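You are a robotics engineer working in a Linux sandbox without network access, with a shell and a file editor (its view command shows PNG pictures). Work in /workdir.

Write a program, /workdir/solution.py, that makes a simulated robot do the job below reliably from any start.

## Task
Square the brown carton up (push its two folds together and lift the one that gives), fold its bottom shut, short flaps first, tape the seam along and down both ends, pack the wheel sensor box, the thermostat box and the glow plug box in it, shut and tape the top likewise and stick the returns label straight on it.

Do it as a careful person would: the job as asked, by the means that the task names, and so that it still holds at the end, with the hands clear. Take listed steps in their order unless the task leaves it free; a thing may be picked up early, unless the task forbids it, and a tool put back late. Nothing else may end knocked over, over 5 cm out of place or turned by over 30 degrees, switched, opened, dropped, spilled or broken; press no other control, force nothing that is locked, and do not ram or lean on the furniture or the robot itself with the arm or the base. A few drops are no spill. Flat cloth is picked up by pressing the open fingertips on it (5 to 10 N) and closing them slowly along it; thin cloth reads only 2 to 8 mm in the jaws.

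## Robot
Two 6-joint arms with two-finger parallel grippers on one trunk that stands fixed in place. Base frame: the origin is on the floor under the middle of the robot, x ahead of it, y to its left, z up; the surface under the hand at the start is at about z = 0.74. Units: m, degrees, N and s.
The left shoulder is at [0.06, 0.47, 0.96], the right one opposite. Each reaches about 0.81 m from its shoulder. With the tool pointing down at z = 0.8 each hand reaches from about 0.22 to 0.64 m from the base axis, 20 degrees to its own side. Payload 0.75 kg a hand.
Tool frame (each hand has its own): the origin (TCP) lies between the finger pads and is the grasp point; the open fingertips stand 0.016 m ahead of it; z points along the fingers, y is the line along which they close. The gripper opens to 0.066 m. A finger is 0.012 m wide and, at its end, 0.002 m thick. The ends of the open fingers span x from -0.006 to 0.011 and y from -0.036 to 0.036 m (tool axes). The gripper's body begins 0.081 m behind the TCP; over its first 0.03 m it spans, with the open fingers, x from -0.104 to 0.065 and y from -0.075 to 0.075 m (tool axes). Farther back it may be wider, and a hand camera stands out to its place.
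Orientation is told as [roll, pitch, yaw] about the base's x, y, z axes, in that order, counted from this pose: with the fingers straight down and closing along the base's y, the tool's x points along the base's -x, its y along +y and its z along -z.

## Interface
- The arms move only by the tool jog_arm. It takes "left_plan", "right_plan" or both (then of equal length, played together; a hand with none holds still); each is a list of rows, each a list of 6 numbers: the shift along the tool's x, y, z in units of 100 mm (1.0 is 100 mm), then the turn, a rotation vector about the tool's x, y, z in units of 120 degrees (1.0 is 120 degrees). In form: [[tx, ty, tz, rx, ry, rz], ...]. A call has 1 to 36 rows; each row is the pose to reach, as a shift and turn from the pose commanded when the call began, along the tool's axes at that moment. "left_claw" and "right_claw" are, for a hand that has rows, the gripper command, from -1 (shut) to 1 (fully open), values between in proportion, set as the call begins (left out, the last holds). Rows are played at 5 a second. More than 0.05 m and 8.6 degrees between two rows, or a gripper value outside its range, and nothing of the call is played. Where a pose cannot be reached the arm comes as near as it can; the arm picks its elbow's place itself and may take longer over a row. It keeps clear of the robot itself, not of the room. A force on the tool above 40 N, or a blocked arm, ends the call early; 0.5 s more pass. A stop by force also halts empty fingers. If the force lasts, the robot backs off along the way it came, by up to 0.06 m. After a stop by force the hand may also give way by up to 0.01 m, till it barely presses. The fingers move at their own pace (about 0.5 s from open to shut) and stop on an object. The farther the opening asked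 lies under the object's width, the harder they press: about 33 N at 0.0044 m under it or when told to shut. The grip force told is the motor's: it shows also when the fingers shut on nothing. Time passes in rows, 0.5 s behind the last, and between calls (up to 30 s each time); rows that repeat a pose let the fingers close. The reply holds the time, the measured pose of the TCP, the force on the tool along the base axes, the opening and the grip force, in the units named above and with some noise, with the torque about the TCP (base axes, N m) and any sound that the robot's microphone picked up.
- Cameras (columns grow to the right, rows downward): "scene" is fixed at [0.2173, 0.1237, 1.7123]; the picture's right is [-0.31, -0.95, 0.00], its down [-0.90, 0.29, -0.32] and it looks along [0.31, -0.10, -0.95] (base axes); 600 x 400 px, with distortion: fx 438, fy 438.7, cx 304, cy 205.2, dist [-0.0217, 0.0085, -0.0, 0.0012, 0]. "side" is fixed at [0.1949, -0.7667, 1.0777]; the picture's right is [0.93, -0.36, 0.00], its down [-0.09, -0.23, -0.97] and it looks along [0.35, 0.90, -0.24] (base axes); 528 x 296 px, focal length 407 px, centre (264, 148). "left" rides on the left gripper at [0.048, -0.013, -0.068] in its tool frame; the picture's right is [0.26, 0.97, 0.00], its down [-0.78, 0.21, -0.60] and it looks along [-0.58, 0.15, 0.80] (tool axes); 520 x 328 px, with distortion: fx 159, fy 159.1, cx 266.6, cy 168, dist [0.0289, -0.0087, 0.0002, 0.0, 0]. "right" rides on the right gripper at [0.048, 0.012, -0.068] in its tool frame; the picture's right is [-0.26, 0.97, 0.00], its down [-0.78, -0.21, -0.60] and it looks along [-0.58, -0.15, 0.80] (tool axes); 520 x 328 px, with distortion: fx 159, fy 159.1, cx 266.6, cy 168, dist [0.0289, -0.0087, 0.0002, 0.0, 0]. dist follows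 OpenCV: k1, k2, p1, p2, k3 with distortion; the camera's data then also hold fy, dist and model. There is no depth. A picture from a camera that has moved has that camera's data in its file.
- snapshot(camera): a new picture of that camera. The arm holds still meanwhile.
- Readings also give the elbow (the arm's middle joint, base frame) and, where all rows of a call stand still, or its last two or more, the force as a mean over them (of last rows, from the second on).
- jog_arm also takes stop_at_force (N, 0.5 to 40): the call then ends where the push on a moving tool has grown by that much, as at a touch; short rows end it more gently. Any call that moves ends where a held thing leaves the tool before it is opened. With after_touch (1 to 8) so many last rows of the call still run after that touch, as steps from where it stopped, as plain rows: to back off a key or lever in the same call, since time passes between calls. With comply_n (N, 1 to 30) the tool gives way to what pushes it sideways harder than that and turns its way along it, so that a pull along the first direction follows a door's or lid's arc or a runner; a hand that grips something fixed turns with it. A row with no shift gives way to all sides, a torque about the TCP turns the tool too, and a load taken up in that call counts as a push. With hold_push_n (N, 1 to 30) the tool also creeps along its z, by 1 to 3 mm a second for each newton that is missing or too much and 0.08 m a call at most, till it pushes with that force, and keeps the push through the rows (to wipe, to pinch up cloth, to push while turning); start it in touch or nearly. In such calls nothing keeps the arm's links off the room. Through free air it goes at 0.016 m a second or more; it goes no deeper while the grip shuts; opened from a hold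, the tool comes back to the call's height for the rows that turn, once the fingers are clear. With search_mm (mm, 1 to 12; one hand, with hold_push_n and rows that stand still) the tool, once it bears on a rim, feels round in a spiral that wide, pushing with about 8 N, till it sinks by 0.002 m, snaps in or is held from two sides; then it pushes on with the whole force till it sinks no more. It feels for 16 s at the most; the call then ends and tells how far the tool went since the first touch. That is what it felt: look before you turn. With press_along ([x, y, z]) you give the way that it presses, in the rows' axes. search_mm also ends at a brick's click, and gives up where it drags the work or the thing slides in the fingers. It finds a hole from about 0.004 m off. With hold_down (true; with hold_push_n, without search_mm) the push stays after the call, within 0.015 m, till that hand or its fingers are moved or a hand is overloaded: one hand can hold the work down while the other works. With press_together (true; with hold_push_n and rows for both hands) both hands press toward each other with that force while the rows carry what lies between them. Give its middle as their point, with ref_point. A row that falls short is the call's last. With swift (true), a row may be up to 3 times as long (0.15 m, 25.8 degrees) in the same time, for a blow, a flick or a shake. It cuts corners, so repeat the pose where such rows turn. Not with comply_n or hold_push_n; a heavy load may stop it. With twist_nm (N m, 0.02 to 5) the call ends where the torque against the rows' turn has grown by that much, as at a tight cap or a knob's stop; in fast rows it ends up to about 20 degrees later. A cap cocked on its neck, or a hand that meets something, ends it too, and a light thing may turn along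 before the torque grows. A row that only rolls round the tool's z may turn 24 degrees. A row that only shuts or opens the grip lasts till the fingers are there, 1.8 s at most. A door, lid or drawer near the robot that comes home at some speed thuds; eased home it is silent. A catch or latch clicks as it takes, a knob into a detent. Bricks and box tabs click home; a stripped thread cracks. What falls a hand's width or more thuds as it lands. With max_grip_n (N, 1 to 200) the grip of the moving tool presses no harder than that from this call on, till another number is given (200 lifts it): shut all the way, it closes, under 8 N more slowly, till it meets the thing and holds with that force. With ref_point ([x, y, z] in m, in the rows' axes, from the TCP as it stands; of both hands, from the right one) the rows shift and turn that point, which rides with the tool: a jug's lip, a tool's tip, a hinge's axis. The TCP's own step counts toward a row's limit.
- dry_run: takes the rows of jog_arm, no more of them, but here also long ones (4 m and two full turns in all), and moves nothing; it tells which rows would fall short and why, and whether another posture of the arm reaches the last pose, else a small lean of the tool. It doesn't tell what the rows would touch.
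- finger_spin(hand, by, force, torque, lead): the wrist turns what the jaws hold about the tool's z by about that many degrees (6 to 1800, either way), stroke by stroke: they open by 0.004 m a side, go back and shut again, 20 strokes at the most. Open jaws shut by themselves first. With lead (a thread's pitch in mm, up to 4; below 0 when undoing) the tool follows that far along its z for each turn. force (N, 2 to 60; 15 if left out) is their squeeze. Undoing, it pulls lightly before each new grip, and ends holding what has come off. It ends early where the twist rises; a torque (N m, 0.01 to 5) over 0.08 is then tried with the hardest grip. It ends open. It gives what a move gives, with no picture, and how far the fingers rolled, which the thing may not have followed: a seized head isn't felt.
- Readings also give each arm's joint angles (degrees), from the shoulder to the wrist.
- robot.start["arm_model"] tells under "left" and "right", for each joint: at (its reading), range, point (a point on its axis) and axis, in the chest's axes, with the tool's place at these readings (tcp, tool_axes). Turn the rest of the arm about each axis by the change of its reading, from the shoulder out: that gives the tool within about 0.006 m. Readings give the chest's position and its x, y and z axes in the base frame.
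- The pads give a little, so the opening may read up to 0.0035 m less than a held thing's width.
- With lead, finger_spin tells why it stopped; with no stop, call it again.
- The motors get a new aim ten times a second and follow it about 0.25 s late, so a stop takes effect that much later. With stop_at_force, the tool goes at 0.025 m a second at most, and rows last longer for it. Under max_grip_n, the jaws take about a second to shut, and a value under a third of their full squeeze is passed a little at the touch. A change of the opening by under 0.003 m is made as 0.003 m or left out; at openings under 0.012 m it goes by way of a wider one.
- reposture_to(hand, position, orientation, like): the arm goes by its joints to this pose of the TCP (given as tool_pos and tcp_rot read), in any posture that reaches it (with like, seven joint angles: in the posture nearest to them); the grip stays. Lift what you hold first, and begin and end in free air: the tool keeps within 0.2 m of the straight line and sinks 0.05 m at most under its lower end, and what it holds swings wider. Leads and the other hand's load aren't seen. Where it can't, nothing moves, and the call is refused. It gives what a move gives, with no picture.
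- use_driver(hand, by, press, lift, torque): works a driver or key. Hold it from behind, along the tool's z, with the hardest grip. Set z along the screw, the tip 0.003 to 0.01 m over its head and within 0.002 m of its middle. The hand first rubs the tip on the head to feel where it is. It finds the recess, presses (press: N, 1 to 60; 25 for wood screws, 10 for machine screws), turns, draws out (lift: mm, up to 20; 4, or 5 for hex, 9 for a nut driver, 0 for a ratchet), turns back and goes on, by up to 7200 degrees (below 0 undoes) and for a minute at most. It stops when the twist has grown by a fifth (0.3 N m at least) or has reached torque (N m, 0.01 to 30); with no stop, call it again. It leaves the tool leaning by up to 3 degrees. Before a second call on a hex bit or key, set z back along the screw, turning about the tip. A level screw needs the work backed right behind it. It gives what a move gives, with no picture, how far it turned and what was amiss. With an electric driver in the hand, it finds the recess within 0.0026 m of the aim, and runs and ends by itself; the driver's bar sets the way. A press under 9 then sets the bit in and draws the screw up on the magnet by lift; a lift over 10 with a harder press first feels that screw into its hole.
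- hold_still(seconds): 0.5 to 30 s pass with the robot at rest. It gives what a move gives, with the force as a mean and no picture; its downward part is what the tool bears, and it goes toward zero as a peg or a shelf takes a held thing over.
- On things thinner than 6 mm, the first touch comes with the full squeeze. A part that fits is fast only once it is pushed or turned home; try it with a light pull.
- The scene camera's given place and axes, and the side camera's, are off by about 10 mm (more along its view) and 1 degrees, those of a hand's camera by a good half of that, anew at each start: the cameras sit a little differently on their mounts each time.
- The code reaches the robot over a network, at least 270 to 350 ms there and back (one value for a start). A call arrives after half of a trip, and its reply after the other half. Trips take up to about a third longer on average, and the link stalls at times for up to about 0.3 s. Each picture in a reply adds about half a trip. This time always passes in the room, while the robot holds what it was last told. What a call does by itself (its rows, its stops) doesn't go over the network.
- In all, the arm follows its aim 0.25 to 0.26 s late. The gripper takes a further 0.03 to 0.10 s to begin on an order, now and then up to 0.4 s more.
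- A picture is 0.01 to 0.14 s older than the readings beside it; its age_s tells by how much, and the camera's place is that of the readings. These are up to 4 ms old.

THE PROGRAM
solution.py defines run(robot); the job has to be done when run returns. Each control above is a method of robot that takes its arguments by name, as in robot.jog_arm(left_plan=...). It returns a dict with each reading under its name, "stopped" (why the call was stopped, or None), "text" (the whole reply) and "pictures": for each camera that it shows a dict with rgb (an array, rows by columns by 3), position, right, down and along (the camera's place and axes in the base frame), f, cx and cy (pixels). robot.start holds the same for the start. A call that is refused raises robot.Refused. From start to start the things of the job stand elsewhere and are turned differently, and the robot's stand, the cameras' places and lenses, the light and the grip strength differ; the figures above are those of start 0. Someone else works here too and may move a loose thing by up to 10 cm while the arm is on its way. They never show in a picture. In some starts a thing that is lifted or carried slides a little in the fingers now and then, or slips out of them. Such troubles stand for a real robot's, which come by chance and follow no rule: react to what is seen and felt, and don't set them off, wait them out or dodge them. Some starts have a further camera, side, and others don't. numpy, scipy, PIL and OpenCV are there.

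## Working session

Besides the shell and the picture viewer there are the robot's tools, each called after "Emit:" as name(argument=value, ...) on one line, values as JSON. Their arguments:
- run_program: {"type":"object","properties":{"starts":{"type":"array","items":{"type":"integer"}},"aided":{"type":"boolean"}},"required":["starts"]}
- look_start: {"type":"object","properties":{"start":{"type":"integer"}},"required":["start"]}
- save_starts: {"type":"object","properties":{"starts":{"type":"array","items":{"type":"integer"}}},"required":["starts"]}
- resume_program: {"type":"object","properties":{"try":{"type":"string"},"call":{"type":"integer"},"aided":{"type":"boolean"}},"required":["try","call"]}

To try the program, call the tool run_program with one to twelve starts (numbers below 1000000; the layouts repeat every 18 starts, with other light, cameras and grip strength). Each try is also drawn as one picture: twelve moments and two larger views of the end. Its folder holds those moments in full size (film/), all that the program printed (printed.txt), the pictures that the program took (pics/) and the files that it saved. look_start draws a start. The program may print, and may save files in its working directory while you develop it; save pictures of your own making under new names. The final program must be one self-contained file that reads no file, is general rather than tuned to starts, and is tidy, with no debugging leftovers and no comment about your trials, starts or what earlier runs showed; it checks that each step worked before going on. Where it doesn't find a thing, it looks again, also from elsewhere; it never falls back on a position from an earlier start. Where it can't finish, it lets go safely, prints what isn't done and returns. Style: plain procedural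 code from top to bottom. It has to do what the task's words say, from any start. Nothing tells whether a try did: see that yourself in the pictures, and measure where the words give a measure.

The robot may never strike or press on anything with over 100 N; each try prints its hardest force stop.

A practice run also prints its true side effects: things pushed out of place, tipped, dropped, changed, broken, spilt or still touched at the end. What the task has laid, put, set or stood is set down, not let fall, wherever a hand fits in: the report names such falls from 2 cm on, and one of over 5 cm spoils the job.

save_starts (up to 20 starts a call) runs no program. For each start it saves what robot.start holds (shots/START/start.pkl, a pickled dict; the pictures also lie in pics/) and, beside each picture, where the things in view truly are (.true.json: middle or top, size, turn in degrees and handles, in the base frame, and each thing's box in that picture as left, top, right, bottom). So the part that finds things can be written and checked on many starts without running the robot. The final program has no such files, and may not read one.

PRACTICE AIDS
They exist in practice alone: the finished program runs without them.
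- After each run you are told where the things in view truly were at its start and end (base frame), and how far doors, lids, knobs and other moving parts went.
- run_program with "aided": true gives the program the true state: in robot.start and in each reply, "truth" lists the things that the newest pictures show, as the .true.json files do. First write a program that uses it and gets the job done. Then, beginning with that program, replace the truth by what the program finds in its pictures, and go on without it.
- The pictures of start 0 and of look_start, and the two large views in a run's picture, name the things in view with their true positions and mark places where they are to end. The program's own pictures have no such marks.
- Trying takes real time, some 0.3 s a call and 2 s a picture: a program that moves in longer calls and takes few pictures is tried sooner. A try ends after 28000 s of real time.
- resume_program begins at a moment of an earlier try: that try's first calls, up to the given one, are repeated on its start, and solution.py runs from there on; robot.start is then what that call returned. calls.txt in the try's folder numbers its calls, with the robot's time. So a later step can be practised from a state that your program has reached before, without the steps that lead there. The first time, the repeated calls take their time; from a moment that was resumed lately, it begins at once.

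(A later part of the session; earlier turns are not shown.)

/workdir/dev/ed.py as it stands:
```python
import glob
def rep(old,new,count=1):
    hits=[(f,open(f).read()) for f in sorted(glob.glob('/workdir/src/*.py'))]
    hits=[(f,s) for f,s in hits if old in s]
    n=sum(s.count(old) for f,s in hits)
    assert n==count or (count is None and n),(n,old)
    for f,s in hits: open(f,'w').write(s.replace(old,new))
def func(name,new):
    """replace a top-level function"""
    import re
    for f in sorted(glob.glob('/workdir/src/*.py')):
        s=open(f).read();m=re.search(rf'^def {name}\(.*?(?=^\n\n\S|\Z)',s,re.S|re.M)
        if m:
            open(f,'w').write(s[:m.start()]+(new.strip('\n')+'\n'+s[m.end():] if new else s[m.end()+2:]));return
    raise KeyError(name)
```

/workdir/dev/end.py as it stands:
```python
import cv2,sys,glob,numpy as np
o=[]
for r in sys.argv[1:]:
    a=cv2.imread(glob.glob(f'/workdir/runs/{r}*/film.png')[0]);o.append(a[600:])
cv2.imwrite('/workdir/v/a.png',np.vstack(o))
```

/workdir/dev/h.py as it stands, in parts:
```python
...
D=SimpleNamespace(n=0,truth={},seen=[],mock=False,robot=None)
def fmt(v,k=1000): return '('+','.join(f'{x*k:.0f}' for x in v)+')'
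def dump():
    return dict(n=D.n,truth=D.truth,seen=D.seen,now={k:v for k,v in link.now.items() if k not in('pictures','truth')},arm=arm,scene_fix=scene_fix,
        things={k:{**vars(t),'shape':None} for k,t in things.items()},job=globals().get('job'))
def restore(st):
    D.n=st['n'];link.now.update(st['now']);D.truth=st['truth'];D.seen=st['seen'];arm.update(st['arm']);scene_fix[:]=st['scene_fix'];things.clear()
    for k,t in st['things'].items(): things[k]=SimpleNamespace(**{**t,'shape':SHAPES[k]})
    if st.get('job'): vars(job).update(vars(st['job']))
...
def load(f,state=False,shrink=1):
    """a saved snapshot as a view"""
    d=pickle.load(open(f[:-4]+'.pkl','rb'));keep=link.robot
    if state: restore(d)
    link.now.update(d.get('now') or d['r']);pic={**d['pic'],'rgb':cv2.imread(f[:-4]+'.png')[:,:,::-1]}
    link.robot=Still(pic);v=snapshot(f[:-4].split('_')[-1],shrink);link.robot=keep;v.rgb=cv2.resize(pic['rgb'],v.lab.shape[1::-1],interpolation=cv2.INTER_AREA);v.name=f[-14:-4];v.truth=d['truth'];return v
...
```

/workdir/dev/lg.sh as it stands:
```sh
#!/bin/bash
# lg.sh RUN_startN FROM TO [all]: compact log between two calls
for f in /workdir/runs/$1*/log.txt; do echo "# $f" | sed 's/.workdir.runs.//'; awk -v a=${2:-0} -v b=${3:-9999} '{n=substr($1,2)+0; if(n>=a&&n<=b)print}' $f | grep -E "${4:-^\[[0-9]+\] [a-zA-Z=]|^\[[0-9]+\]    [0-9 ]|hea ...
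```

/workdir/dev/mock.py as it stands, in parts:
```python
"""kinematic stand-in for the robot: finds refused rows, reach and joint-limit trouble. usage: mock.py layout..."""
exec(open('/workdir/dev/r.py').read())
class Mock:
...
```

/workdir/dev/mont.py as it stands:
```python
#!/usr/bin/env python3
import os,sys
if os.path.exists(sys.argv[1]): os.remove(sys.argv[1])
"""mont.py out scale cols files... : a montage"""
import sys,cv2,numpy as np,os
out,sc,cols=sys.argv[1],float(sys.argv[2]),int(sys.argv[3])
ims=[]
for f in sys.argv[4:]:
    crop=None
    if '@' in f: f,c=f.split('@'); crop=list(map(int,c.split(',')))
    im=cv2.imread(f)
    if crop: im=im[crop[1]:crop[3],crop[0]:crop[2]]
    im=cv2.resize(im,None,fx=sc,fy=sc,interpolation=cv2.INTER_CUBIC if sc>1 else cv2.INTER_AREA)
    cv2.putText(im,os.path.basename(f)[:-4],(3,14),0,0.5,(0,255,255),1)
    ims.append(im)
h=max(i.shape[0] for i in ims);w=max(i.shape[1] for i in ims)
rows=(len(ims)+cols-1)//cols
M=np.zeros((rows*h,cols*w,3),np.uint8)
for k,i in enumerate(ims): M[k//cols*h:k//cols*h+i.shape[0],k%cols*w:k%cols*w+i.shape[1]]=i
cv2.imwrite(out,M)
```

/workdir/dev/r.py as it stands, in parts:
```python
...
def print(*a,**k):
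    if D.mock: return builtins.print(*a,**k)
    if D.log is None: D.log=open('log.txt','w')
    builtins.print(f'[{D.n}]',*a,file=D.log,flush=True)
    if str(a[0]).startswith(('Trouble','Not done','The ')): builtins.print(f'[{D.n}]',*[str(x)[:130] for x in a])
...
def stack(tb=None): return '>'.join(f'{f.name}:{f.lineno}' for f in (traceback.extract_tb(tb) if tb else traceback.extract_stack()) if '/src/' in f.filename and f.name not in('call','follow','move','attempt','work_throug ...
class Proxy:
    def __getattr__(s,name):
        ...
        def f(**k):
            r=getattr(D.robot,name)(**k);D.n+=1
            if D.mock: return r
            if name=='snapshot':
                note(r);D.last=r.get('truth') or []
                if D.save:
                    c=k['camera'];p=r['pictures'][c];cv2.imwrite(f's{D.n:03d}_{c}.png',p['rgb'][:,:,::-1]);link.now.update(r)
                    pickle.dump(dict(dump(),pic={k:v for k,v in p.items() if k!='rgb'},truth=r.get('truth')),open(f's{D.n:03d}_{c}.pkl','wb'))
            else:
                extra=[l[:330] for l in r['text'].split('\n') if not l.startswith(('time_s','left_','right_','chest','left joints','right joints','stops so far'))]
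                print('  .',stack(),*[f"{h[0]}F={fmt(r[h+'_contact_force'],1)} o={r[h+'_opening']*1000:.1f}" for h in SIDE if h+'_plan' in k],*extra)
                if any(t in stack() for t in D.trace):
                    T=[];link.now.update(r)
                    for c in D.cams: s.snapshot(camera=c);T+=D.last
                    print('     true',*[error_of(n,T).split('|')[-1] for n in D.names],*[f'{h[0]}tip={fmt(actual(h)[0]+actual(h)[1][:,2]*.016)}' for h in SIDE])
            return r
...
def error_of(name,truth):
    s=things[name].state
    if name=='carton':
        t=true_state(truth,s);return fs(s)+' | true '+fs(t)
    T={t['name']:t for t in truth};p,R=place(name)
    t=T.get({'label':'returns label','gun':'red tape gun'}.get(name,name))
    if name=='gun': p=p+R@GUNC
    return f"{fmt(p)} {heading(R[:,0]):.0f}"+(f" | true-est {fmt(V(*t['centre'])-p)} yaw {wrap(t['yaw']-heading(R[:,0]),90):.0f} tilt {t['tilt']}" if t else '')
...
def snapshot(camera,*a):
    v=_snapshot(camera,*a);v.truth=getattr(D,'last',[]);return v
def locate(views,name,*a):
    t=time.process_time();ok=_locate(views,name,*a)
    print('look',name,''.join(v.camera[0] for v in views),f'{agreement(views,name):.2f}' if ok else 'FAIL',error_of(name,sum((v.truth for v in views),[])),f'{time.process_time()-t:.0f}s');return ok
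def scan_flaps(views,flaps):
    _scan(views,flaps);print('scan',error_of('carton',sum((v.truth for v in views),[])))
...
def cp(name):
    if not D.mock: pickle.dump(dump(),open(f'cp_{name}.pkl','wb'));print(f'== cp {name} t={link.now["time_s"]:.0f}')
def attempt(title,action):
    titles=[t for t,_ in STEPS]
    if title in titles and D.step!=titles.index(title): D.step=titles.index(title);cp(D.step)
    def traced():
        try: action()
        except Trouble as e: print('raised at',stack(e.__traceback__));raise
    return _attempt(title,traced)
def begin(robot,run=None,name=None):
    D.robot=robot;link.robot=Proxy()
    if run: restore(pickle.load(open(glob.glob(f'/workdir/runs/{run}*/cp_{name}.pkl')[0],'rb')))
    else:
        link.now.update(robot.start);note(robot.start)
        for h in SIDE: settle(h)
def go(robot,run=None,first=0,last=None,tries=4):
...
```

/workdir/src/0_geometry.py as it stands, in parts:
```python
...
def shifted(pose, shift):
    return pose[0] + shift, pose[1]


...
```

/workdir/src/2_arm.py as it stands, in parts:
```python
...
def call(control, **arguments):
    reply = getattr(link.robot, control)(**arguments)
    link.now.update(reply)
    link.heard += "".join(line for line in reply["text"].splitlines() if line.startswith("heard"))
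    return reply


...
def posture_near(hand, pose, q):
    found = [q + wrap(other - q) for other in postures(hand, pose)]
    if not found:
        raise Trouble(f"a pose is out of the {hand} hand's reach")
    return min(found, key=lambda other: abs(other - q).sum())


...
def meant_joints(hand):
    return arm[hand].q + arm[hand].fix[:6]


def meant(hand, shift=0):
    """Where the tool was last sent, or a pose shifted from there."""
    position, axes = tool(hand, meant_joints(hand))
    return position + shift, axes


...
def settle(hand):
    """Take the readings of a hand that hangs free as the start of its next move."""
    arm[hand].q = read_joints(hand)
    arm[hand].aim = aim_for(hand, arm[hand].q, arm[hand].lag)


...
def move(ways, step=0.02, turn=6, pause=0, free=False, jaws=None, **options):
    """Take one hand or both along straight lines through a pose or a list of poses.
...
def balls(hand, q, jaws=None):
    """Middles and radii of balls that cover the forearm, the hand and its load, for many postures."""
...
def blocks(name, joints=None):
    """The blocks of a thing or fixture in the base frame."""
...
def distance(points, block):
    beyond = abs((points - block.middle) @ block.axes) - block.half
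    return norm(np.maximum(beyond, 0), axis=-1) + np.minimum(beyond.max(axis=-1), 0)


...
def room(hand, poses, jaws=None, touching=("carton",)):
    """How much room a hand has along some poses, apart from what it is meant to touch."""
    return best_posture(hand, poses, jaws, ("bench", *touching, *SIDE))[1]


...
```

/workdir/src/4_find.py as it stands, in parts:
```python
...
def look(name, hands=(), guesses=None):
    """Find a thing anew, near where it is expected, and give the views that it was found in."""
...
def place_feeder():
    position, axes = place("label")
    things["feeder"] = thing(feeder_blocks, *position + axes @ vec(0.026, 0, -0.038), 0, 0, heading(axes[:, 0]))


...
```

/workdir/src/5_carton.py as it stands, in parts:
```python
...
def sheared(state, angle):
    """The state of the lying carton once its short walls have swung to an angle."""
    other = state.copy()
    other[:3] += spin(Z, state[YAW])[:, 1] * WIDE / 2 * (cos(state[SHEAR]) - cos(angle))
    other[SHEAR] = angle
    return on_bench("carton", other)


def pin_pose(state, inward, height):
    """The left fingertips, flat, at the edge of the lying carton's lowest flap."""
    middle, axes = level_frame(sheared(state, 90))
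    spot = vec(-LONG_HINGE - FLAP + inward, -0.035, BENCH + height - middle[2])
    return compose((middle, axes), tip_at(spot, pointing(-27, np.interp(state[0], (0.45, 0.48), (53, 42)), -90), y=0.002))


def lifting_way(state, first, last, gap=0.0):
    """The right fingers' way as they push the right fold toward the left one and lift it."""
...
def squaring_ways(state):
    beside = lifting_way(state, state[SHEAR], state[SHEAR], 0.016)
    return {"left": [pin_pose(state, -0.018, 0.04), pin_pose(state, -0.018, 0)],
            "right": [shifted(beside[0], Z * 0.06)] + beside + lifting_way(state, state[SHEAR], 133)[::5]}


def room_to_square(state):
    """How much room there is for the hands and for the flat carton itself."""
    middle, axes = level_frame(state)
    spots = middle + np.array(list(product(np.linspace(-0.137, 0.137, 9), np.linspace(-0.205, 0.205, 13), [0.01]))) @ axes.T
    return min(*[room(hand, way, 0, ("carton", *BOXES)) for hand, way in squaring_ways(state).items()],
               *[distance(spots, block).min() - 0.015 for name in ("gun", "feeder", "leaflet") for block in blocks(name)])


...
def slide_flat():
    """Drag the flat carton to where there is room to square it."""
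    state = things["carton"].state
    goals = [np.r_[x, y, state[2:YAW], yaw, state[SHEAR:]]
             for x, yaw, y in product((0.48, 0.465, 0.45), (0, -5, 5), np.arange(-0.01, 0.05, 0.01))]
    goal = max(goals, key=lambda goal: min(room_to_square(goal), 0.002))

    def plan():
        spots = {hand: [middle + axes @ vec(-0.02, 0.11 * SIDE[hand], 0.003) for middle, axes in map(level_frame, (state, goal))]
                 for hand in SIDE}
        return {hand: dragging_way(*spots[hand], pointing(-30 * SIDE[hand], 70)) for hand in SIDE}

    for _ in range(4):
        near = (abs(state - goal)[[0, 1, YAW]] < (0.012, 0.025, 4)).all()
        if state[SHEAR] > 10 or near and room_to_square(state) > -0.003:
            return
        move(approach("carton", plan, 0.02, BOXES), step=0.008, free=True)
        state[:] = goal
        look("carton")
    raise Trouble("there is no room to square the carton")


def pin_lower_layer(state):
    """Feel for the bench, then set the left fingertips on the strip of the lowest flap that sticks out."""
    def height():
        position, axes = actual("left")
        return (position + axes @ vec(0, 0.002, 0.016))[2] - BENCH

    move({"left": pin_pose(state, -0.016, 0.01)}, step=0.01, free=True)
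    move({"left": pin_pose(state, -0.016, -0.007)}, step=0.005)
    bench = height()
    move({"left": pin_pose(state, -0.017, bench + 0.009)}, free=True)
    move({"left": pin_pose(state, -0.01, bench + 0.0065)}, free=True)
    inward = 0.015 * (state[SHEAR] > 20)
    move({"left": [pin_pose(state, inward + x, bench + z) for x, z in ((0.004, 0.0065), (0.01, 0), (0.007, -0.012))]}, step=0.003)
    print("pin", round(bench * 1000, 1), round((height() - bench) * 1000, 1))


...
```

View /workdir/v/a.png

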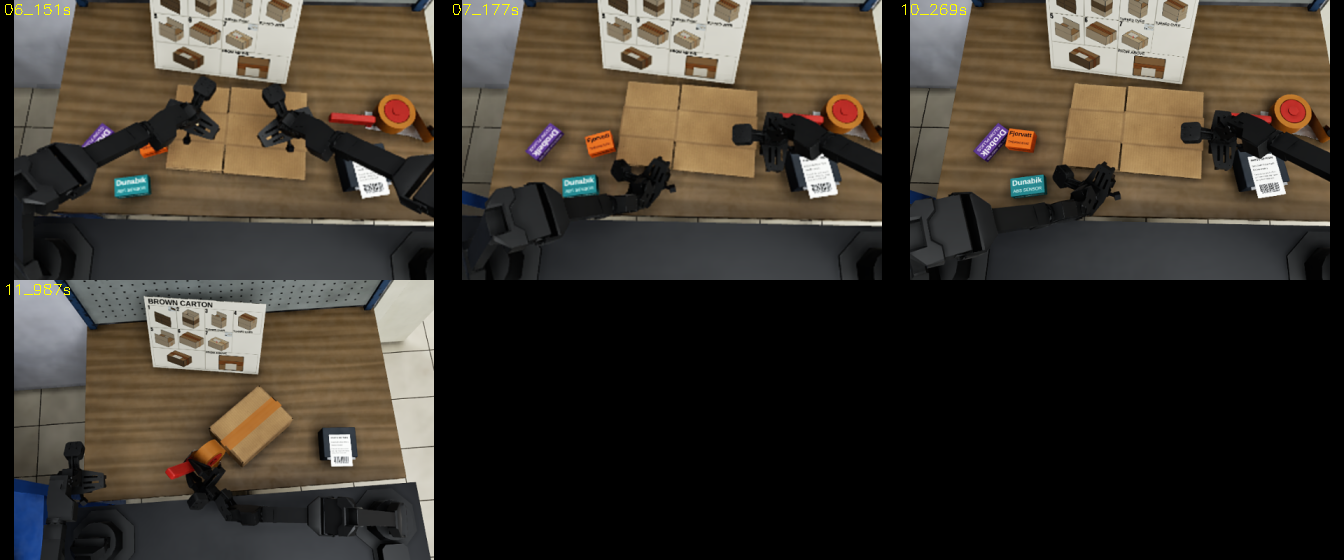

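```bash
cd /workdir; python - <<'E'
s=open('dev/r.py').read()
s=s.replace('''                print('  .',stack(),''','''                pickle.dump((D.n,name,stack(),k,{a:b for a,b in r.items() if a not in('pictures','truth')}),open('calls.pkl','ab'))
                print('  .',stack(),''')
s=s.replace('''        except Trouble as e: print('raised at',stack(e.__traceback__));raise
''','''        except Trouble as e:
            print('raised at',stack(e.__traceback__))
            if not D.mock:
                T=[];cp(f't{D.n}')
                for c in ['scene',*SIDE]+['side']*('side' in D.robot.start.get('pictures',{})): link.robot.snapshot(camera=c);T+=D.last
                if 'carton' in things: print('state',error_of('carton',T))
            raise
''')
s=s.replace('''print('look',name,''','''if ok or 'keep_track' not in stack(): print('look',name,''').replace('''f'{time.process_time()-t:.0f}s');return ok''','''f'{time.process_time()-t:.0f}s')
    return ok''')
open('dev/r.py','w').write(s)
E
cat > solution.py <<'E'
exec(open('/workdir/dev/r.py').read())
def run(robot):
    begin(robot,'078_start29',1);load('/workdir/runs/078_start29/s070_right.png',True)
    look('carton',SIDE)
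    start=things['carton'].state.copy();ways=squaring_ways(start)
    D.trace=['']
    pin_lower_layer(start)
    move({"right": ways["right"][:2]}, step=0.01, free=True)
    for p in lifting_way(start,2,134)[:7]: move({'right':p})
E
```

```text
(no output)
```

Emit:
resume_program(try="078_start29", call=70, aided=true)

```text
start 29: the program crashed; ended at 167 s after 1 calls; force stops 0; side effects: none; picture: runs/079_start29/film.png
truly, at the start (base frame, m): brown carton middle [0.383, 0.058, 0.742], turned -67.0 degrees; wheel sensor box middle [0.275, 0.307, 0.758], turned -81.0 degrees; brown carton inside top [0.342, 0.041, 0.828], turned -67.0 degrees; thermostat box middle [0.401, 0.259, 0.76], turned -73.0 degrees; glow plug box middle [0.406, 0.43, 0.754], turned 145.0 degrees; returns label middle [0.309, -0.347, 0.815], turned -80.0 degrees; brown carton front bottom flap middle [0.296, 0.022, 0.742], turned to 0.0 degrees (shut 90.0, open 0.0); brown carton left bottom flap middle [0.286, 0.056, 0.749], turned to 0.0 degrees (shut 90.0, open 0.0); brown carton back bottom flap middle [0.362, -0.135, 0.752], turned to 0.0 degrees (shut 90.0, open 0.0); brown carton left wall middle [0.369, 0.09, 0.749], turned to 2.0 degrees (shut 90.0, open 0.0); brown carton back wall middle [0.449, -0.099, 0.752], turned to 178.0 degrees (shut 90.0, open 0.0); brown carton right bottom flap middle [0.379, -0.166, 0.745], turned to -0.0 degrees (shut 90.0, open 0.0); brown carton front top flap middle [0.469, 0.094, 0.742], turned to 0.0 degrees (shut 90.0, open 0.0); brown carton left top flap middle [0.452, 0.125, 0.749], turned to 0.0 degrees (shut 90.0, open 0.0); brown carton back top flap middle [0.535, -0.062, 0.752], turned to 0.0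 degrees (shut 90.0, open 0.0); label feeder middle [0.335, -0.343, 0.777], turned -80.0 degrees
truly, at the end (base frame, m): brown carton middle [0.462, 0.094, 0.742], turned -94.0 degrees; wheel sensor box middle [0.275, 0.307, 0.758], turned -81.0 degrees; brown carton inside top [0.418, 0.097, 0.828], turned -94.0 degrees; thermostat box middle [0.402, 0.261, 0.76], turned -72.0 degrees; glow plug box middle [0.406, 0.43, 0.754], turned 145.0 degrees; returns label middle [0.309, -0.347, 0.815], turned -80.0 degrees; brown carton front bottom flap middle [0.369, 0.1, 0.742], turned to 0.1 degrees (shut 90.0, open 0.0); brown carton left bottom flap middle [0.375, 0.135, 0.749], turned to -0.0 degrees (shut 90.0, open 0.0); brown carton right bottom flap middle [0.359, -0.104, 0.745], turned to -0.0 degrees (shut 90.0, open 0.0); brown carton right wall middle [0.448, -0.111, 0.745], turned to 2.0 degrees (shut 90.0, open 0.0); label feeder middle [0.335, -0.343, 0.777], turned -80.0 degrees; brown carton back bottom flap middle [0.357, -0.069, 0.752], turned to 0.0 degrees (shut 90.0, open 0.0); brown carton back wall middle [0.451, -0.075, 0.752], turned to 178.0 degrees (shut 90.0, open 0.0); brown carton left wall middle [0.465, 0.129, 0.749], turned to 2.0 degrees (shut 90.0, open 0.0); brown carton right top flap middle [0.538, -0.117, 0.745], turned to -0.0 degrees (shut 90.0, open 0.0); brown carton back top flap middle [0.544, -0.082, 0.752], turned to -1.1 degrees (shut 90.0, open 0.0)
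truly, parts that move: brown carton front bottom flap turns from 90 (shut) to 0 (open) degrees: 0 at the start, 0 to 0.1 on the way, 0.1 at the end; brown carton left bottom flap turns from 90 (shut) to 0 (open) degrees: 0 at the start, 0 to 0 on the way, -0 at the end; brown carton back bottom flap turns from 90 (shut) to 0 (open) degrees: 0 at the start, 0 to 0 on the way, 0 at the end; brown carton left wall turns from 90 (shut) to 0 (open) degrees: 2 at the start, 2 to 2 on the way, 2 at the end; brown carton back wall turns from 90 (shut) to 0 (open) degrees: 178 at the start, 178 to 178 on the way, 178 at the end; brown carton right bottom flap turns from 90 (shut) to 0 (open) degrees: -0 at the start, -0 to -0 on the way, -0 at the end; brown carton front top flap turns from 90 (shut) to 0 (open) degrees: 0 at the start, 0 to 0 on the way, 0 at the end; brown carton left top flap turns from 90 (shut) to 0 (open) degrees: 0 at the start, 0 to 0 on the way, 0 at the end
Traceback (most recent call last):
  File "solution.py", line 4, in run
    look('carton',SIDE)
    ~~~~^^^^^^^^^^^^^^^
  File "/workdir/src/4_find.py", line 53, in look
    views = [snapshot(camera) for camera in ("scene", *hands)]
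             ~~~~~~~~^^^^^^^^
  File "<string>", line 46, in snapshot
  File "/workdir/src/3_sight.py", line 16, in snapshot
    picture = call("snapshot", camera=camera)["pictures"][camera]
              ~~~~^^^^^^^^^^^^^^^^^^^^^^^^^^^
  File "/workdir/src/2_arm.py", line 30, in call
    reply = getattr(link.robot, control)(**arguments)
  File "<string>", line 21, in f
  File "<string>", line 11, in note
TypeError: list indices must be integers or slices, not str
```

```bash
cd /workdir; bash dev/lg.sh 079 0 999 .
```

```text
# 079*/log.txtawk: fatal: cannot open file `/workdir/runs/079*/log.txt' for reading: No such file or directory
```

```bash
cd /workdir; cat >> dev/r.py <<'E'
def at(robot,f):
    """take up the state saved with a snapshot"""
    D.robot=robot;link.robot=Proxy();restore(pickle.load(open(glob.glob(f'/workdir/runs/{f}_*.pkl')[0],'rb')));D.truth={}
E
cat > solution.py <<'E'
exec(open('/workdir/dev/r.py').read())
def run(robot):
    at(robot,'078_start29/s070')
    look('carton',SIDE)
    start=things['carton'].state.copy();ways=squaring_ways(start)
    D.trace=['']
    pin_lower_layer(start)
    move({"right": ways["right"][:2]}, step=0.01, free=True)
    for p in lifting_way(start,2,134)[:7]: move({'right':p})
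E
```

```text
(no output)
```

Emit:
resume_program(try="078_start29", call=70, aided=true)

```text
start 29: the program ran to its end; ended at 203 s after 42 calls; force stops 0; side effects: returns carton front bottom is still touched; returns carton right bottom is still touched; picture: runs/080_start29/film.png
truly, at the start (base frame, m): brown carton middle [0.383, 0.058, 0.742], turned -67.0 degrees; wheel sensor box middle [0.275, 0.307, 0.758], turned -81.0 degrees; brown carton inside top [0.342, 0.041, 0.828], turned -67.0 degrees; thermostat box middle [0.401, 0.259, 0.76], turned -73.0 degrees; glow plug box middle [0.406, 0.43, 0.754], turned 145.0 degrees; returns label middle [0.309, -0.347, 0.815], turned -80.0 degrees; brown carton front bottom flap middle [0.296, 0.022, 0.742], turned to 0.0 degrees (shut 90.0, open 0.0); brown carton left bottom flap middle [0.286, 0.056, 0.749], turned to 0.0 degrees (shut 90.0, open 0.0); brown carton back bottom flap middle [0.362, -0.135, 0.752], turned to 0.0 degrees (shut 90.0, open 0.0); brown carton left wall middle [0.369, 0.09, 0.749], turned to 2.0 degrees (shut 90.0, open 0.0); brown carton back wall middle [0.449, -0.099, 0.752], turned to 178.0 degrees (shut 90.0, open 0.0); brown carton right bottom flap middle [0.379, -0.166, 0.745], turned to -0.0 degrees (shut 90.0, open 0.0); brown carton front top flap middle [0.469, 0.094, 0.742], turned to 0.0 degrees (shut 90.0, open 0.0); brown carton left top flap middle [0.452, 0.125, 0.749], turned to 0.0 degrees (shut 90.0, open 0.0); brown carton back top flap middle [0.535, -0.062, 0.752], turned to 0.0 degrees (shut 90.0, open 0.0); label feeder middle [0.335, -0.343, 0.777], turned -80.0 degrees
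truly, at the end (base frame, m): brown carton middle [0.473, 0.092, 0.742], turned -93.0 degrees; wheel sensor box middle [0.275, 0.307, 0.758], turned -81.0 degrees; brown carton inside top [0.428, 0.095, 0.829], turned -93.0 degrees; thermostat box middle [0.402, 0.261, 0.76], turned -72.0 degrees; glow plug box middle [0.406, 0.43, 0.754], turned 145.0 degrees; returns label middle [0.309, -0.347, 0.815], turned -80.0 degrees; brown carton front bottom flap middle [0.38, 0.098, 0.742], turned to 0.3 degrees (shut 90.0, open 0.0); brown carton right bottom flap middle [0.372, -0.102, 0.773], turned to 0.4 degrees (shut 90.0, open 0.0); brown carton left bottom flap middle [0.386, 0.139, 0.776], turned to 0.4 degrees (shut 90.0, open 0.0); brown carton right wall middle [0.462, -0.107, 0.773], turned to 21.5 degrees (shut 90.0, open 0.0); brown carton back bottom flap middle [0.37, -0.06, 0.807], turned to 0.4 degrees (shut 90.0, open 0.0); brown carton back wall middle [0.464, -0.066, 0.808], turned to 158.5 degrees (shut 90.0, open 0.0); brown carton left wall middle [0.476, 0.134, 0.777], turned to 21.5 degrees (shut 90.0, open 0.0); label feeder middle [0.335, -0.343, 0.777], turned -80.0 degrees; brown carton right top flap middle [0.551, -0.113, 0.774], turned to -0.0 degrees (shut 90.0, open 0.0); brown carton back top flap middle [0.557, -0.071, 0.81], turned to -1.1 degrees (shut 90.0, open 0.0)
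truly, parts that move: brown carton front bottom flap turns from 90 (shut) to 0 (open) degrees: 0 at the start, 0 to 0.3 on the way, 0.3 at the end; brown carton left bottom flap turns from 90 (shut) to 0 (open) degrees: 0 at the start, 0 to 0.4 on the way, 0.4 at the end; brown carton back bottom flap turns from 90 (shut) to 0 (open) degrees: 0 at the start, 0 to 0.4 on the way, 0.4 at the end; brown carton left wall turns from 90 (shut) to 0 (open) degrees: 2 at the start, 2 to 21.5 on the way, 21.5 at the end; brown carton back wall turns from 90 (shut) to 0 (open) degrees: 178 at the start, 158.5 to 178 on the way, 158.5 at the end; brown carton right bottom flap turns from 90 (shut) to 0 (open) degrees: -0 at the start, -0.1 to 0.4 on the way, 0.4 at the end; brown carton front top flap turns from 90 (shut) to 0 (open) degrees: 0 at the start, 0 to 0 on the way, 0 at the end; brown carton left top flap turns from 90 (shut) to 0 (open) degrees: 0 at the start, 0 to 0 on the way, 0 at the end
```

```bash
cd /workdir; bash dev/lg.sh 080 0 999 .
```

```text
# 080_start29/log.txt
[73] carton slr 0.88 (460,9,747) 0 90 -4 2 | true (456,9,747) 0 90 -4 2 ?/0/-1/?
[74] . pin_lower_layer:93 lF=(-3,4,4) o=0.0
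[76] true true (456,9,747) 0 90 -4 2 ?/0/-1/? ltip=(312,69,752) rtip=(375,-202,802)
[77] . pin_lower_layer:94 lF=(-8,11,16) o=0.0
[79] true true (456,9,747) 0 90 -4 2 ?/0/-1/? ltip=(314,68,741) rtip=(375,-202,802)
[80] . pin_lower_layer:96 lF=(2,-6,-6) o=0.0
[82] true true (456,9,747) 0 90 -4 2 ?/0/-1/? ltip=(312,69,747) rtip=(375,-202,802)
[83] . pin_lower_layer:97 lF=(-2,4,4) o=0.0
[85] true true (456,9,747) 0 90 -4 2 ?/0/-1/? ltip=(318,70,749) rtip=(375,-202,802)
[86] . pin_lower_layer:99 lF=(-6,10,18) o=0.0
[88] true true (466,3,747) 0 90 -5 2 ?/0/-1/? ltip=(340,62,744) rtip=(375,-202,802)
[88] pin -0.7 2.9
[89] . rF=(1,2,3) o=0.0
[91] true true (466,3,747) 0 90 -5 2 ?/0/-1/? ltip=(340,62,744) rtip=(373,-203,741)
[92] . rF=(-8,-15,8) o=0.0
[94] true true (466,4,747) 0 90 -4 2 ?/0/-1/? ltip=(340,62,744) rtip=(375,-197,740)
[95] . rF=(6,-3,-5) o=0.0
[97] true true (467,5,749) 0 90 -4 4 ?/0/-1/? ltip=(340,62,744) rtip=(375,-196,744)
[98] . rF=(7,-5,-4) o=0.0
[100] true true (467,6,753) 0 90 -4 6 ?/0/-1/? ltip=(340,62,744) rtip=(376,-195,753)
[101] . rF=(5,-5,-4) o=0.0
[103] true true (467,6,758) 0 90 -4 9 ?/0/-1/? ltip=(340,62,744) rtip=(377,-193,761)
[104] . rF=(6,-6,-3) o=0.0
[106] true true (467,8,763) 0 90 -4 13 ?/0/-1/? ltip=(341,61,744) rtip=(378,-190,771)
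[107] . rF=(7,-6,-2) o=0.0
[109] true true (468,10,769) 0 90 -4 17 ?/0/-1/? ltip=(341,61,744) rtip=(378,-187,784)
[110] . rF=(6,-8,0) o=0.0
[112] true true (469,13,775) 0 89 -3 22 ?/0/-1/? ltip=(341,61,743) rtip=(381,-182,795)
```

```bash
cd /workdir; cat > solution.py <<'E'
exec(open('/workdir/dev/r.py').read())
def run(robot):
    at(robot,'078_start29/s070')
    look('carton',SIDE)
    start=things['carton'].state.copy();ways=squaring_ways(start)
    pin_lower_layer(start)
    D.trace=['']
    move({"right": ways["right"][:2]}, step=0.01, free=True)
    W=lifting_way(start,2,134.5)
    for k in (0,5,10): move({'right':W[k:k+5]},step=.015)
E
```

```text
(no output)
```

Emit:
resume_program(try="078_start29", call=70, aided=true)

```text
start 29: the program ran to its end; ended at 192 s after 20 calls; force stops 0; side effects: none; picture: runs/081_start29/film.png
truly, at the start (base frame, m): brown carton middle [0.383, 0.058, 0.742], turned -67.0 degrees; wheel sensor box middle [0.275, 0.307, 0.758], turned -81.0 degrees; brown carton inside top [0.342, 0.041, 0.828], turned -67.0 degrees; thermostat box middle [0.401, 0.259, 0.76], turned -73.0 degrees; glow plug box middle [0.406, 0.43, 0.754], turned 145.0 degrees; returns label middle [0.309, -0.347, 0.815], turned -80.0 degrees; brown carton front bottom flap middle [0.296, 0.022, 0.742], turned to 0.0 degrees (shut 90.0, open 0.0); brown carton left bottom flap middle [0.286, 0.056, 0.749], turned to 0.0 degrees (shut 90.0, open 0.0); brown carton back bottom flap middle [0.362, -0.135, 0.752], turned to 0.0 degrees (shut 90.0, open 0.0); brown carton left wall middle [0.369, 0.09, 0.749], turned to 2.0 degrees (shut 90.0, open 0.0); brown carton back wall middle [0.449, -0.099, 0.752], turned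 to 178.0 degrees (shut 90.0, open 0.0); brown carton right bottom flap middle [0.379, -0.166, 0.745], turned to -0.0 degrees (shut 90.0, open 0.0); brown carton front top flap middle [0.469, 0.094, 0.742], turned to 0.0 degrees (shut 90.0, open 0.0); brown carton left top flap middle [0.452, 0.125, 0.749], turned to 0.0 degrees (shut 90.0, open 0.0); brown carton back top flap middle [0.535, -0.062, 0.752], turned to 0.0 degrees (shut 90.0, open 0.0); label feeder middle [0.335, -0.343, 0.777], turned -80.0 degrees
truly, at the end (base frame, m): brown carton middle [0.488, 0.149, 0.742], turned -96.0 degrees; wheel sensor box middle [0.275, 0.307, 0.758], turned -81.0 degrees; brown carton inside top [0.443, 0.154, 0.828], turned -96.0 degrees; thermostat box middle [0.409, 0.315, 0.76], turned -96.0 degrees; glow plug box middle [0.406, 0.43, 0.754], turned 145.0 degrees; returns label middle [0.309, -0.347, 0.815], turned -80.0 degrees; brown carton back bottom flap middle [0.377, -0.01, 0.757], turned to 0.2 degrees (shut 90.0, open 0.0); brown carton front bottom flap middle [0.394, 0.159, 0.742], turned to 0.7 degrees (shut 90.0, open 0.0); brown carton right bottom flap middle [0.378, -0.046, 0.748], turned to 0.2 degrees (shut 90.0, open 0.0); brown carton left bottom flap middle [0.402, 0.193, 0.752], turned to -0.3 degrees (shut 90.0, open 0.0); brown carton right wall middle [0.467, -0.055, 0.748], turned to 3.9 degrees (shut 90.0, open 0.0); brown carton back wall middle [0.471, -0.02, 0.757], turned to 176.1 degrees (shut 90.0, open 0.0); brown carton left wall middle [0.491, 0.184, 0.751], turned to 3.9 degrees (shut 90.0, open 0.0); brown carton right top flap middle [0.557, -0.064, 0.748], turned to -0.1 degrees (shut 90.0, open 0.0); brown carton back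 top flap middle [0.564, -0.029, 0.758], turned to -0.9 degrees (shut 90.0, open 0.0); label feeder middle [0.335, -0.343, 0.777], turned -80.0 degrees
truly, parts that move: brown carton front bottom flap turns from 90 (shut) to 0 (open) degrees: 0 at the start, 0 to 2.2 on the way, 0.7 at the end; brown carton left bottom flap turns from 90 (shut) to 0 (open) degrees: 0 at the start, -0.3 to 0.3 on the way, -0.3 at the end; brown carton back bottom flap turns from 90 (shut) to 0 (open) degrees: 0 at the start, 0 to 0.6 on the way, 0.2 at the end; brown carton left wall turns from 90 (shut) to 0 (open) degrees: 2 at the start, 2 to 40.3 on the way, 3.9 at the end; brown carton back wall turns from 90 (shut) to 0 (open) degrees: 178 at the start, 139.7 to 178 on the way, 176.1 at the end; brown carton right bottom flap turns from 90 (shut) to 0 (open) degrees: -0 at the start, -0 to 1.4 on the way, 0.2 at the end; brown carton front top flap turns from 90 (shut) to 0 (open) degrees: 0 at the start, 0 to 0 on the way, 0 at the end; brown carton left top flap turns from 90 (shut) to 0 (open) degrees: 0 at the start, 0 to 0 on the way, 0 at the end
```

```bash
cd /workdir; bash dev/lg.sh 081 77 999 .; python dev/mont.py v/a.png 1.5 4 $(ls runs/081_start29/s*left.png | tail -4 | sed 's/$/@170,60,370,220/')
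```

```text
# 081_start29/log.txt
[77] . pin_lower_layer:97 lF=(-3,4,2) o=0.0
[78] . pin_lower_layer:99 lF=(-5,10,18) o=0.0
[78] pin -0.7 3.0
[79] . rF=(1,2,4) o=0.0
[81] true true (466,3,747) 0 90 -5 2 ?/0/-1/? ltip=(340,62,744) rtip=(374,-203,741)
[82] . rF=(7,-4,-4) o=0.0
[84] true true (468,8,763) 0 90 -4 13 ?/0/-1/? ltip=(341,63,743) rtip=(377,-190,772)
[85] . rF=(4,-7,4) o=0.0
[87] true true (470,26,794) 0 89 -3 36 0/1/0/1 ?/0/-1/? ltip=(342,64,744) rtip=(383,-160,832)
[88] . rF=(7,-25,-2) o=0.0
[90] true true (479,64,750) 0 90 -6 4 0/0/0/1 ?/0/-1/? ltip=(348,66,748) rtip=(404,-138,852)
```

View /workdir/v/a.png

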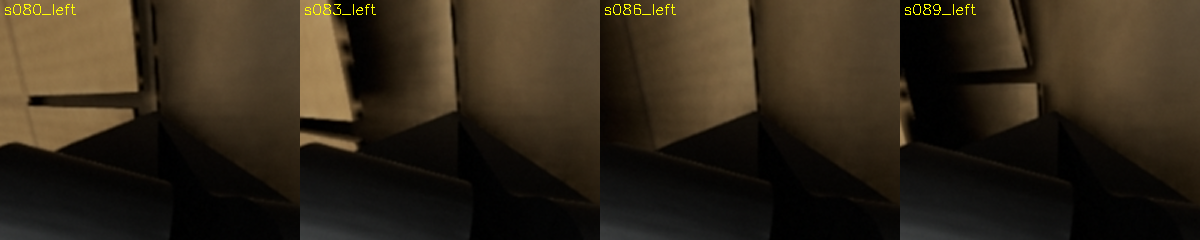

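```bash
cd /workdir; cat > /tmp/a.py <<'E'
exec(open('/workdir/dev/h.py').read())
load('/workdir/runs/078_start29/s070_right.png',True)
s=things['carton'].state.copy()
for x in(.45,.46,.468,.48):
  for dx in (0,.02,.04):
    s[0]=x;arm['left'].q=posture_near('left',pin_pose(s,.007,.003),arm['left'].q)-arm['left'].fix[:6];L=[];M=[]
    for a in range(10,135,12):
        q=posture_near('right',shifted(lifting_way(s,a,a)[0],X*dx),arm['right'].q);things['carton'].state[:]=sheared(s,a)+np.eye(15)[0]*.008
        (m,r),(n,t)=balls('right',q[None],0),balls('left',meant_joints('left')[None],0)
        d=norm(m[0][:,None]-n[0],axis=2)-r[:,None]-t;L.append(d.min());
        if d.min()<=min(L): w=np.unravel_index(d.argmin(),d.shape)
        M.append(min((distance(n[0][:7],b)-t[:7]).min() for b in blocks('carton')))
    print(x,dx,fmt(L),*w,fmt(M) if dx==0 else '')
E
python /tmp/a.py
```

```text
0.45 0 (172,191,213,198,181,168,155,140,122,108,95) 10 4 (59,42,18,13,4,5,17,34,31,22,9)
0.45 0.02 (181,199,219,209,190,178,167,155,138,126,110) 10 4 
0.45 0.04 (190,207,227,218,200,189,181,171,156,144,126) 10 4 
0.46 0 (177,198,219,203,187,173,161,148,130,116,103) 10 4 (61,45,24,18,9,10,20,35,38,30,17)
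0.46 0.02 (186,206,226,213,195,183,173,162,146,134,118) 10 4 
0.46 0.04 (195,214,234,222,205,194,186,178,164,152,134) 10 4 
0.468 0 (181,203,223,207,190,176,165,152,135,121,109) 8 14 (60,48,28,21,14,14,23,36,44,36,23)
0.468 0.02 (189,211,232,217,199,187,177,167,151,138,125) 10 4 
0.468 0.04 (199,220,240,226,208,198,191,182,168,156,140) 10 14 
0.48 0 (187,210,228,212,195,182,171,159,142,127,115) 8 14 (58,47,36,25,20,20,27,38,50,45,32)
0.48 0.02 (195,217,238,222,204,193,183,173,158,144,132) 10 14 
0.48 0.04 (204,226,247,231,214,204,197,188,174,162,147) 10 14 
```

```bash
cd /workdir; cat > dev/cl.py <<'E'
"""cl.py RUN from to: joint readings and tool positions per call"""
import sys,pickle,glob,numpy as np
f=open(glob.glob(f'/workdir/runs/{sys.argv[1]}*/calls.pkl')[0],'rb')
g=lambda v,k=1:'('+','.join(f'{x*k:.0f}' for x in v)+')'
while f.peek(1):
    n,name,st,k,r=pickle.load(f)
    if int(sys.argv[2])<=n<=int(sys.argv[3]):
        print(n,st[-25:],*[f"{h[0]} q={g(np.delete(r[h+'_joint angles'],2))} p={g(r[h+'_tool_pos'],1000)} F={g(r[h+'_contact_force'])} M={g(r[h+'_moment'],10)} o={r[h+'_opening']*1000:.0f}" for h in('left','right') if len(sys.argv)>4 or h+'_plan' in k or k.get('hand')==h])
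E
python dev/cl.py 081 79 90 b; python dev/end.py 081
```

```text
79  l q=(64,36,116,73,-24,52) p=(338,83,754) F=(-4,8,18) M=(-0,1,-0) o=0 r q=(39,31,108,4,38,-49) p=(371,-203,757) F=(1,2,4) M=(-1,1,0) o=0
82  l q=(64,36,116,73,-24,52) p=(338,83,754) F=(-3,11,16) M=(0,1,-1) o=0 r q=(37,26,110,16,36,-60) p=(374,-192,788) F=(7,-4,-4) M=(-2,1,1) o=0
85  l q=(63,36,116,73,-24,52) p=(340,84,754) F=(-1,10,16) M=(-0,1,-0) o=0 r q=(33,19,114,44,35,-85) p=(379,-166,845) F=(4,-7,4) M=(-1,-1,-0) o=0
88  l q=(63,35,116,73,-24,53) p=(345,86,759) F=(-8,18,25) M=(-9,-13,3) o=0 r q=(30,21,116,74,37,-112) p=(398,-147,863) F=(7,-25,-2) M=(-4,-4,-2) o=0
```

View /workdir/v/a.png

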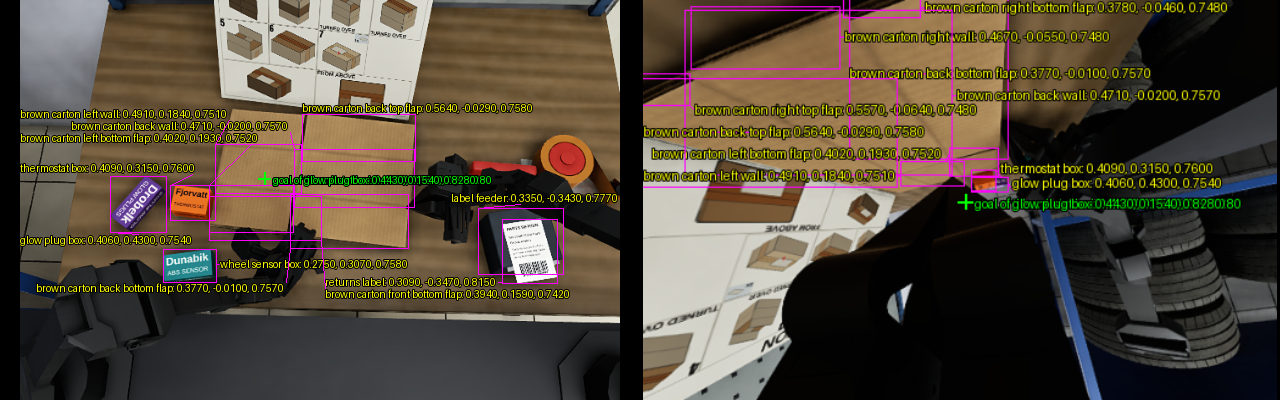

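```bash
cd /workdir; cat > /tmp/e.py <<'E'
exec(open('/workdir/dev/ed.py').read())
rep('np.interp(state[0], (0.45, 0.48), (53, 42))','43')
rep('[pin_pose(state, -0.018, 0.04), pin_pose(state, -0.018, 0)]','[pin_pose(state, -0.016, 0.04), pin_pose(state, -0.015, -0.003)]')
rep('''pin_pose(state, -0.016, 0.01)''','''pin_pose(state, -0.015, 0.01)''')
rep('''pin_pose(state, -0.016, -0.007)''','''pin_pose(state, -0.015, -0.007)''')
rep('''pin_pose(state, -0.017, bench''','''pin_pose(state, -0.016, bench''')
E
python /tmp/e.py; cat > /tmp/a.py <<'E'
exec(open('/workdir/dev/h.py').read())
load('/workdir/runs/078_start29/s070_right.png',True)
for h in SIDE: arm[h].fix[:]=0
ALL=pickle.load(open('/workdir/dev/layouts.pkl','rb'))
for k in range(18):
    for n,s in ALL[k].items(): things[n].state[:]=s
    place_feeder();state=things['carton'].state
    goals=[np.r_[x,y,state[2:YAW],yaw,state[SHEAR:]] for x,yaw,y in product((0.48,0.47,0.46),(0,-5,5,-10),np.arange(-0.01,0.05,0.02))]
    g=max(goals,key=lambda g:min(room_to_square(g),.002))
    print(k,fmt(state[:2]),round(state[5]),round(room_to_square(state),3),'goal',fmt(g[:2]),g[5],round(room_to_square(g),3),fmt([room(h,w,0,('carton',*BOXES)) for h,w in squaring_ways(g).items()]),'leaf',fmt(things['leaflet'].state[:2]),round(things['leaflet'].state[5]))
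E
python /tmp/a.py
```

```text
0 (480,-20) 0 -0.007 goal (480,30) 0.0 0.005 (5,10) leaf (753,-40) 0
1 (480,-20) 0 -0.007 goal (480,30) 0.0 0.005 (5,10) leaf (752,-40) 0
2 (480,-20) 0 -0.007 goal (480,30) 0.0 0.005 (5,10) leaf (752,-39) 0
3 (370,43) 19 -0.069 goal (480,30) 5.0 -0.003 (-3,12) leaf (648,6) 10
4 (480,-20) 0 -0.007 goal (480,30) 0.0 0.005 (5,10) leaf (754,-40) 0
5 (480,-20) 0 -0.007 goal (480,30) 0.0 0.005 (5,10) leaf (753,-40) 0
6 (443,-52) 8 -0.03 goal (480,30) 0.0 0.004 (5,12) leaf (650,-15) -6
7 (466,-22) 7 -0.018 goal (480,-10) 0.0 0.005 (5,12) leaf (681,101) -9
8 (476,87) 2 -0.002 goal (480,30) 0.0 0.005 (5,10) leaf (731,-150) 4
9 (479,-21) 0 -0.007 goal (480,30) 0.0 0.005 (5,10) leaf (751,-40) 0
10 (480,-20) 0 -0.007 goal (480,30) 0.0 0.005 (5,10) leaf (752,-40) 0
11 (410,-22) 22 -0.068 goal (460,10) -10.0 0.006 (6,12) leaf (632,66) -8
12 (480,-20) 0 -0.007 goal (480,30) 0.0 0.005 (5,10) leaf (752,-40) 0
13 (480,-20) 0 -0.007 goal (480,30) 0.0 0.005 (5,10) leaf (754,-40) 0
14 (463,-36) -5 -0.015 goal (480,30) 0.0 0.003 (5,3) leaf (706,79) -9
15 (479,-21) 0 -0.007 goal (480,30) 0.0 0.005 (5,10) leaf (751,-41) 0
16 (480,-20) 0 -0.007 goal (480,30) 0.0 0.005 (5,10) leaf (753,-41) 0
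17 (480,-21) 0 -0.007 goal (480,30) 0.0 0.005 (5,10) leaf (752,-41) 0
```

```bash
cd /workdir; cat > /tmp/e.py <<'E'
exec(open('/workdir/dev/ed.py').read())
rep('product((0.48, 0.465, 0.45), (0, -5, 5), np.arange(-0.01, 0.05, 0.01))','product((0.48, 0.47, 0.46), (0, -5, 3, -10, 6), np.arange(-0.03, 0.06, 0.02))')
rep('''distance(spots, block).min() - 0.015 for''','''distance(spots, block).min() - 0.012 for''')
rep('min(room_to_square(goal), 0.002)','min(room_to_square(goal), 0.003)')
E
python /tmp/e.py; cat > solution.py <<'E'
exec(open('/workdir/dev/r.py').read())
def run(robot):
    at(robot,'078_start43/s354');link.now.update(robot.start);D.n=364
    for h in SIDE: settle(h)
    call('hold_still',seconds=.5)
    for c in ['scene',*SIDE]: snapshot(c)
    try: snapshot('side')
    except Exception as e: print(e)
    for k in range(4):
        attempt('up',lambda:move({'right':meant('right',Z*.02)},step=.01))
    for c in ['scene',*SIDE]: snapshot(c)
E
```

```text
(no output)
```

Emit:
resume_program(try="078_start43", call=364, aided=true)

```text
start 43: the program ran to its end; ended at 984 s after 12 calls; force stops 0; side effects: returns carton front top is still touched; returns gun is still touched; picture: runs/082_start43/film.png
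truly, at the start (base frame, m): brown carton middle [0.455, 0.062, 0.742], turned -83.0 degrees; wheel sensor box middle [0.353, 0.289, 0.758], turned 137.0 degrees; brown carton inside top [0.41, 0.056, 0.828], turned -83.0 degrees; thermostat box middle [0.455, 0.259, 0.76], turned -87.0 degrees; glow plug box middle [0.413, 0.416, 0.754], turned 74.0 degrees; returns label middle [0.31, -0.367, 0.815], turned -94.0 degrees; brown carton left bottom flap middle [0.361, 0.085, 0.749], turned to 0.0 degrees (shut 90.0, open 0.0); brown carton left wall middle [0.45, 0.096, 0.749], turned to 2.0 degrees (shut 90.0, open 0.0); brown carton back bottom flap middle [0.382, -0.119, 0.752], turned to 0.0 degrees (shut 90.0, open 0.0); brown carton front bottom flap middle [0.362, 0.05, 0.742], turned to 0.0 degrees (shut 90.0, open 0.0); brown carton right bottom flap middle [0.391, -0.153, 0.745], turned to -0.0 degrees (shut 90.0, open 0.0); brown carton left top flap middle [0.54, 0.107, 0.749], turned to 0.0 degrees (shut 90.0, open 0.0); brown carton back wall middle [0.476, -0.107, 0.752], turned to 178.0 degrees (shut 90.0, open 0.0); brown carton right wall middle [0.48, -0.142, 0.745], turned to 2.0 degrees (shut 90.0, open 0.0); brown carton front top flap middle [0.548, 0.073, 0.742], turned to 0.0 degrees (shut 90.0, open 0.0); brown carton back top flap middle [0.569, -0.096, 0.752], turned to 0.0 degrees (shut 90.0, open 0.0)
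truly, at the end (base frame, m): brown carton middle [0.493, 0.0, 0.792], turned -53.0 degrees; returns label middle [0.31, -0.367, 0.815], turned -94.0 degrees; brown carton front top flap middle [0.458, -0.026, 0.843], turned to 90.2 degrees (shut 90.0, open 0.0); red tape gun middle [0.291, 0.119, 1.014], turned -56.0 degrees; brown carton left top flap middle [0.379, 0.009, 0.837], turned to 92.7 degrees (shut 90.0, open 0.0); brown carton left wall middle [0.352, 0.042, 0.792], turned to 87.8 degrees (shut 90.0, open 0.0); brown carton back top flap middle [0.393, -0.084, 0.843], turned to 90.2 degrees (shut 90.0, open 0.0); brown carton right top flap middle [0.472, -0.119, 0.839], turned to 90.0 degrees (shut 90.0, open 0.0); brown carton back wall middle [0.358, -0.11, 0.792], turned to 92.2 degrees (shut 90.0, open 0.0); brown carton right wall middle [0.499, -0.152, 0.792], turned to 87.8 degrees (shut 90.0, open 0.0); carton leaflet middle [0.775, 0.085, 0.873], turned -99.0 degrees; label feeder middle [0.336, -0.368, 0.777], turned -94.0 degrees
truly, parts that move: brown carton left bottom flap turns from 90 (shut) to 0 (open) degrees: 0 at the start, -0.1 to 150.8 on the way, 89.7 at the end; brown carton left wall turns from 90 (shut) to 0 (open) degrees: 2 at the start, 2 to 132.1 on the way, 87.8 at the end; brown carton back bottom flap turns from 90 (shut) to 0 (open) degrees: 0 at the start, 0 to 90.2 on the way, 90 at the end; brown carton front bottom flap turns from 90 (shut) to 0 (open) degrees: 0 at the start, -0.4 to 90.3 on the way, 90 at the end; brown carton right bottom flap turns from 90 (shut) to 0 (open) degrees: -0 at the start, -0 to 147.1 on the way, 89.7 at the end; brown carton left top flap turns from 90 (shut) to 0 (open) degrees: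 0 at the start, 0 to 152 on the way, 92.7 at the end; brown carton back wall turns from 90 (shut) to 0 (open) degrees: 178 at the start, 47.9 to 178 on the way, 92.2 at the end; brown carton right wall turns from 90 (shut) to 0 (open) degrees: 2 at the start, 2 to 132.1 on the way, 87.8 at the end
```

```bash
cd /workdir; python dev/cl.py 082 0 999 b; python dev/mont.py v/a.png 0.8 3 $(ls runs/082_start43/s*.png | head -6)
```

```text
365  l q=(33,47,65,50,68,-97) p=(456,41,873) F=(-2,3,10) M=(0,1,-1) o=0 r q=(83,44,80,65,-55,-82) p=(287,142,961) F=(-2,-12,-2) M=(2,1,1) o=22
370  l q=(33,47,65,50,68,-97) p=(456,41,873) F=(-2,2,10) M=(1,1,-1) o=0 r q=(83,42,79,67,-53,-85) p=(287,142,977) F=(-0,0,-10) M=(3,-1,-1) o=22
371  l q=(33,47,65,50,68,-97) p=(456,41,873) F=(-3,3,11) M=(1,1,-1) o=0 r q=(83,40,79,69,-52,-88) p=(287,143,997) F=(-0,-1,-10) M=(3,-0,-2) o=22
372  l q=(33,47,65,50,68,-97) p=(456,41,873) F=(-1,2,10) M=(1,1,-2) o=0 r q=(83,38,78,71,-51,-91) p=(287,144,1016) F=(1,2,-9) M=(2,1,-1) o=22
373  l q=(33,47,65,50,68,-97) p=(456,41,873) F=(-3,3,10) M=(1,1,-1) o=0 r q=(83,37,76,73,-50,-94) p=(287,144,1036) F=(0,-0,-10) M=(2,-1,-2) o=22
```

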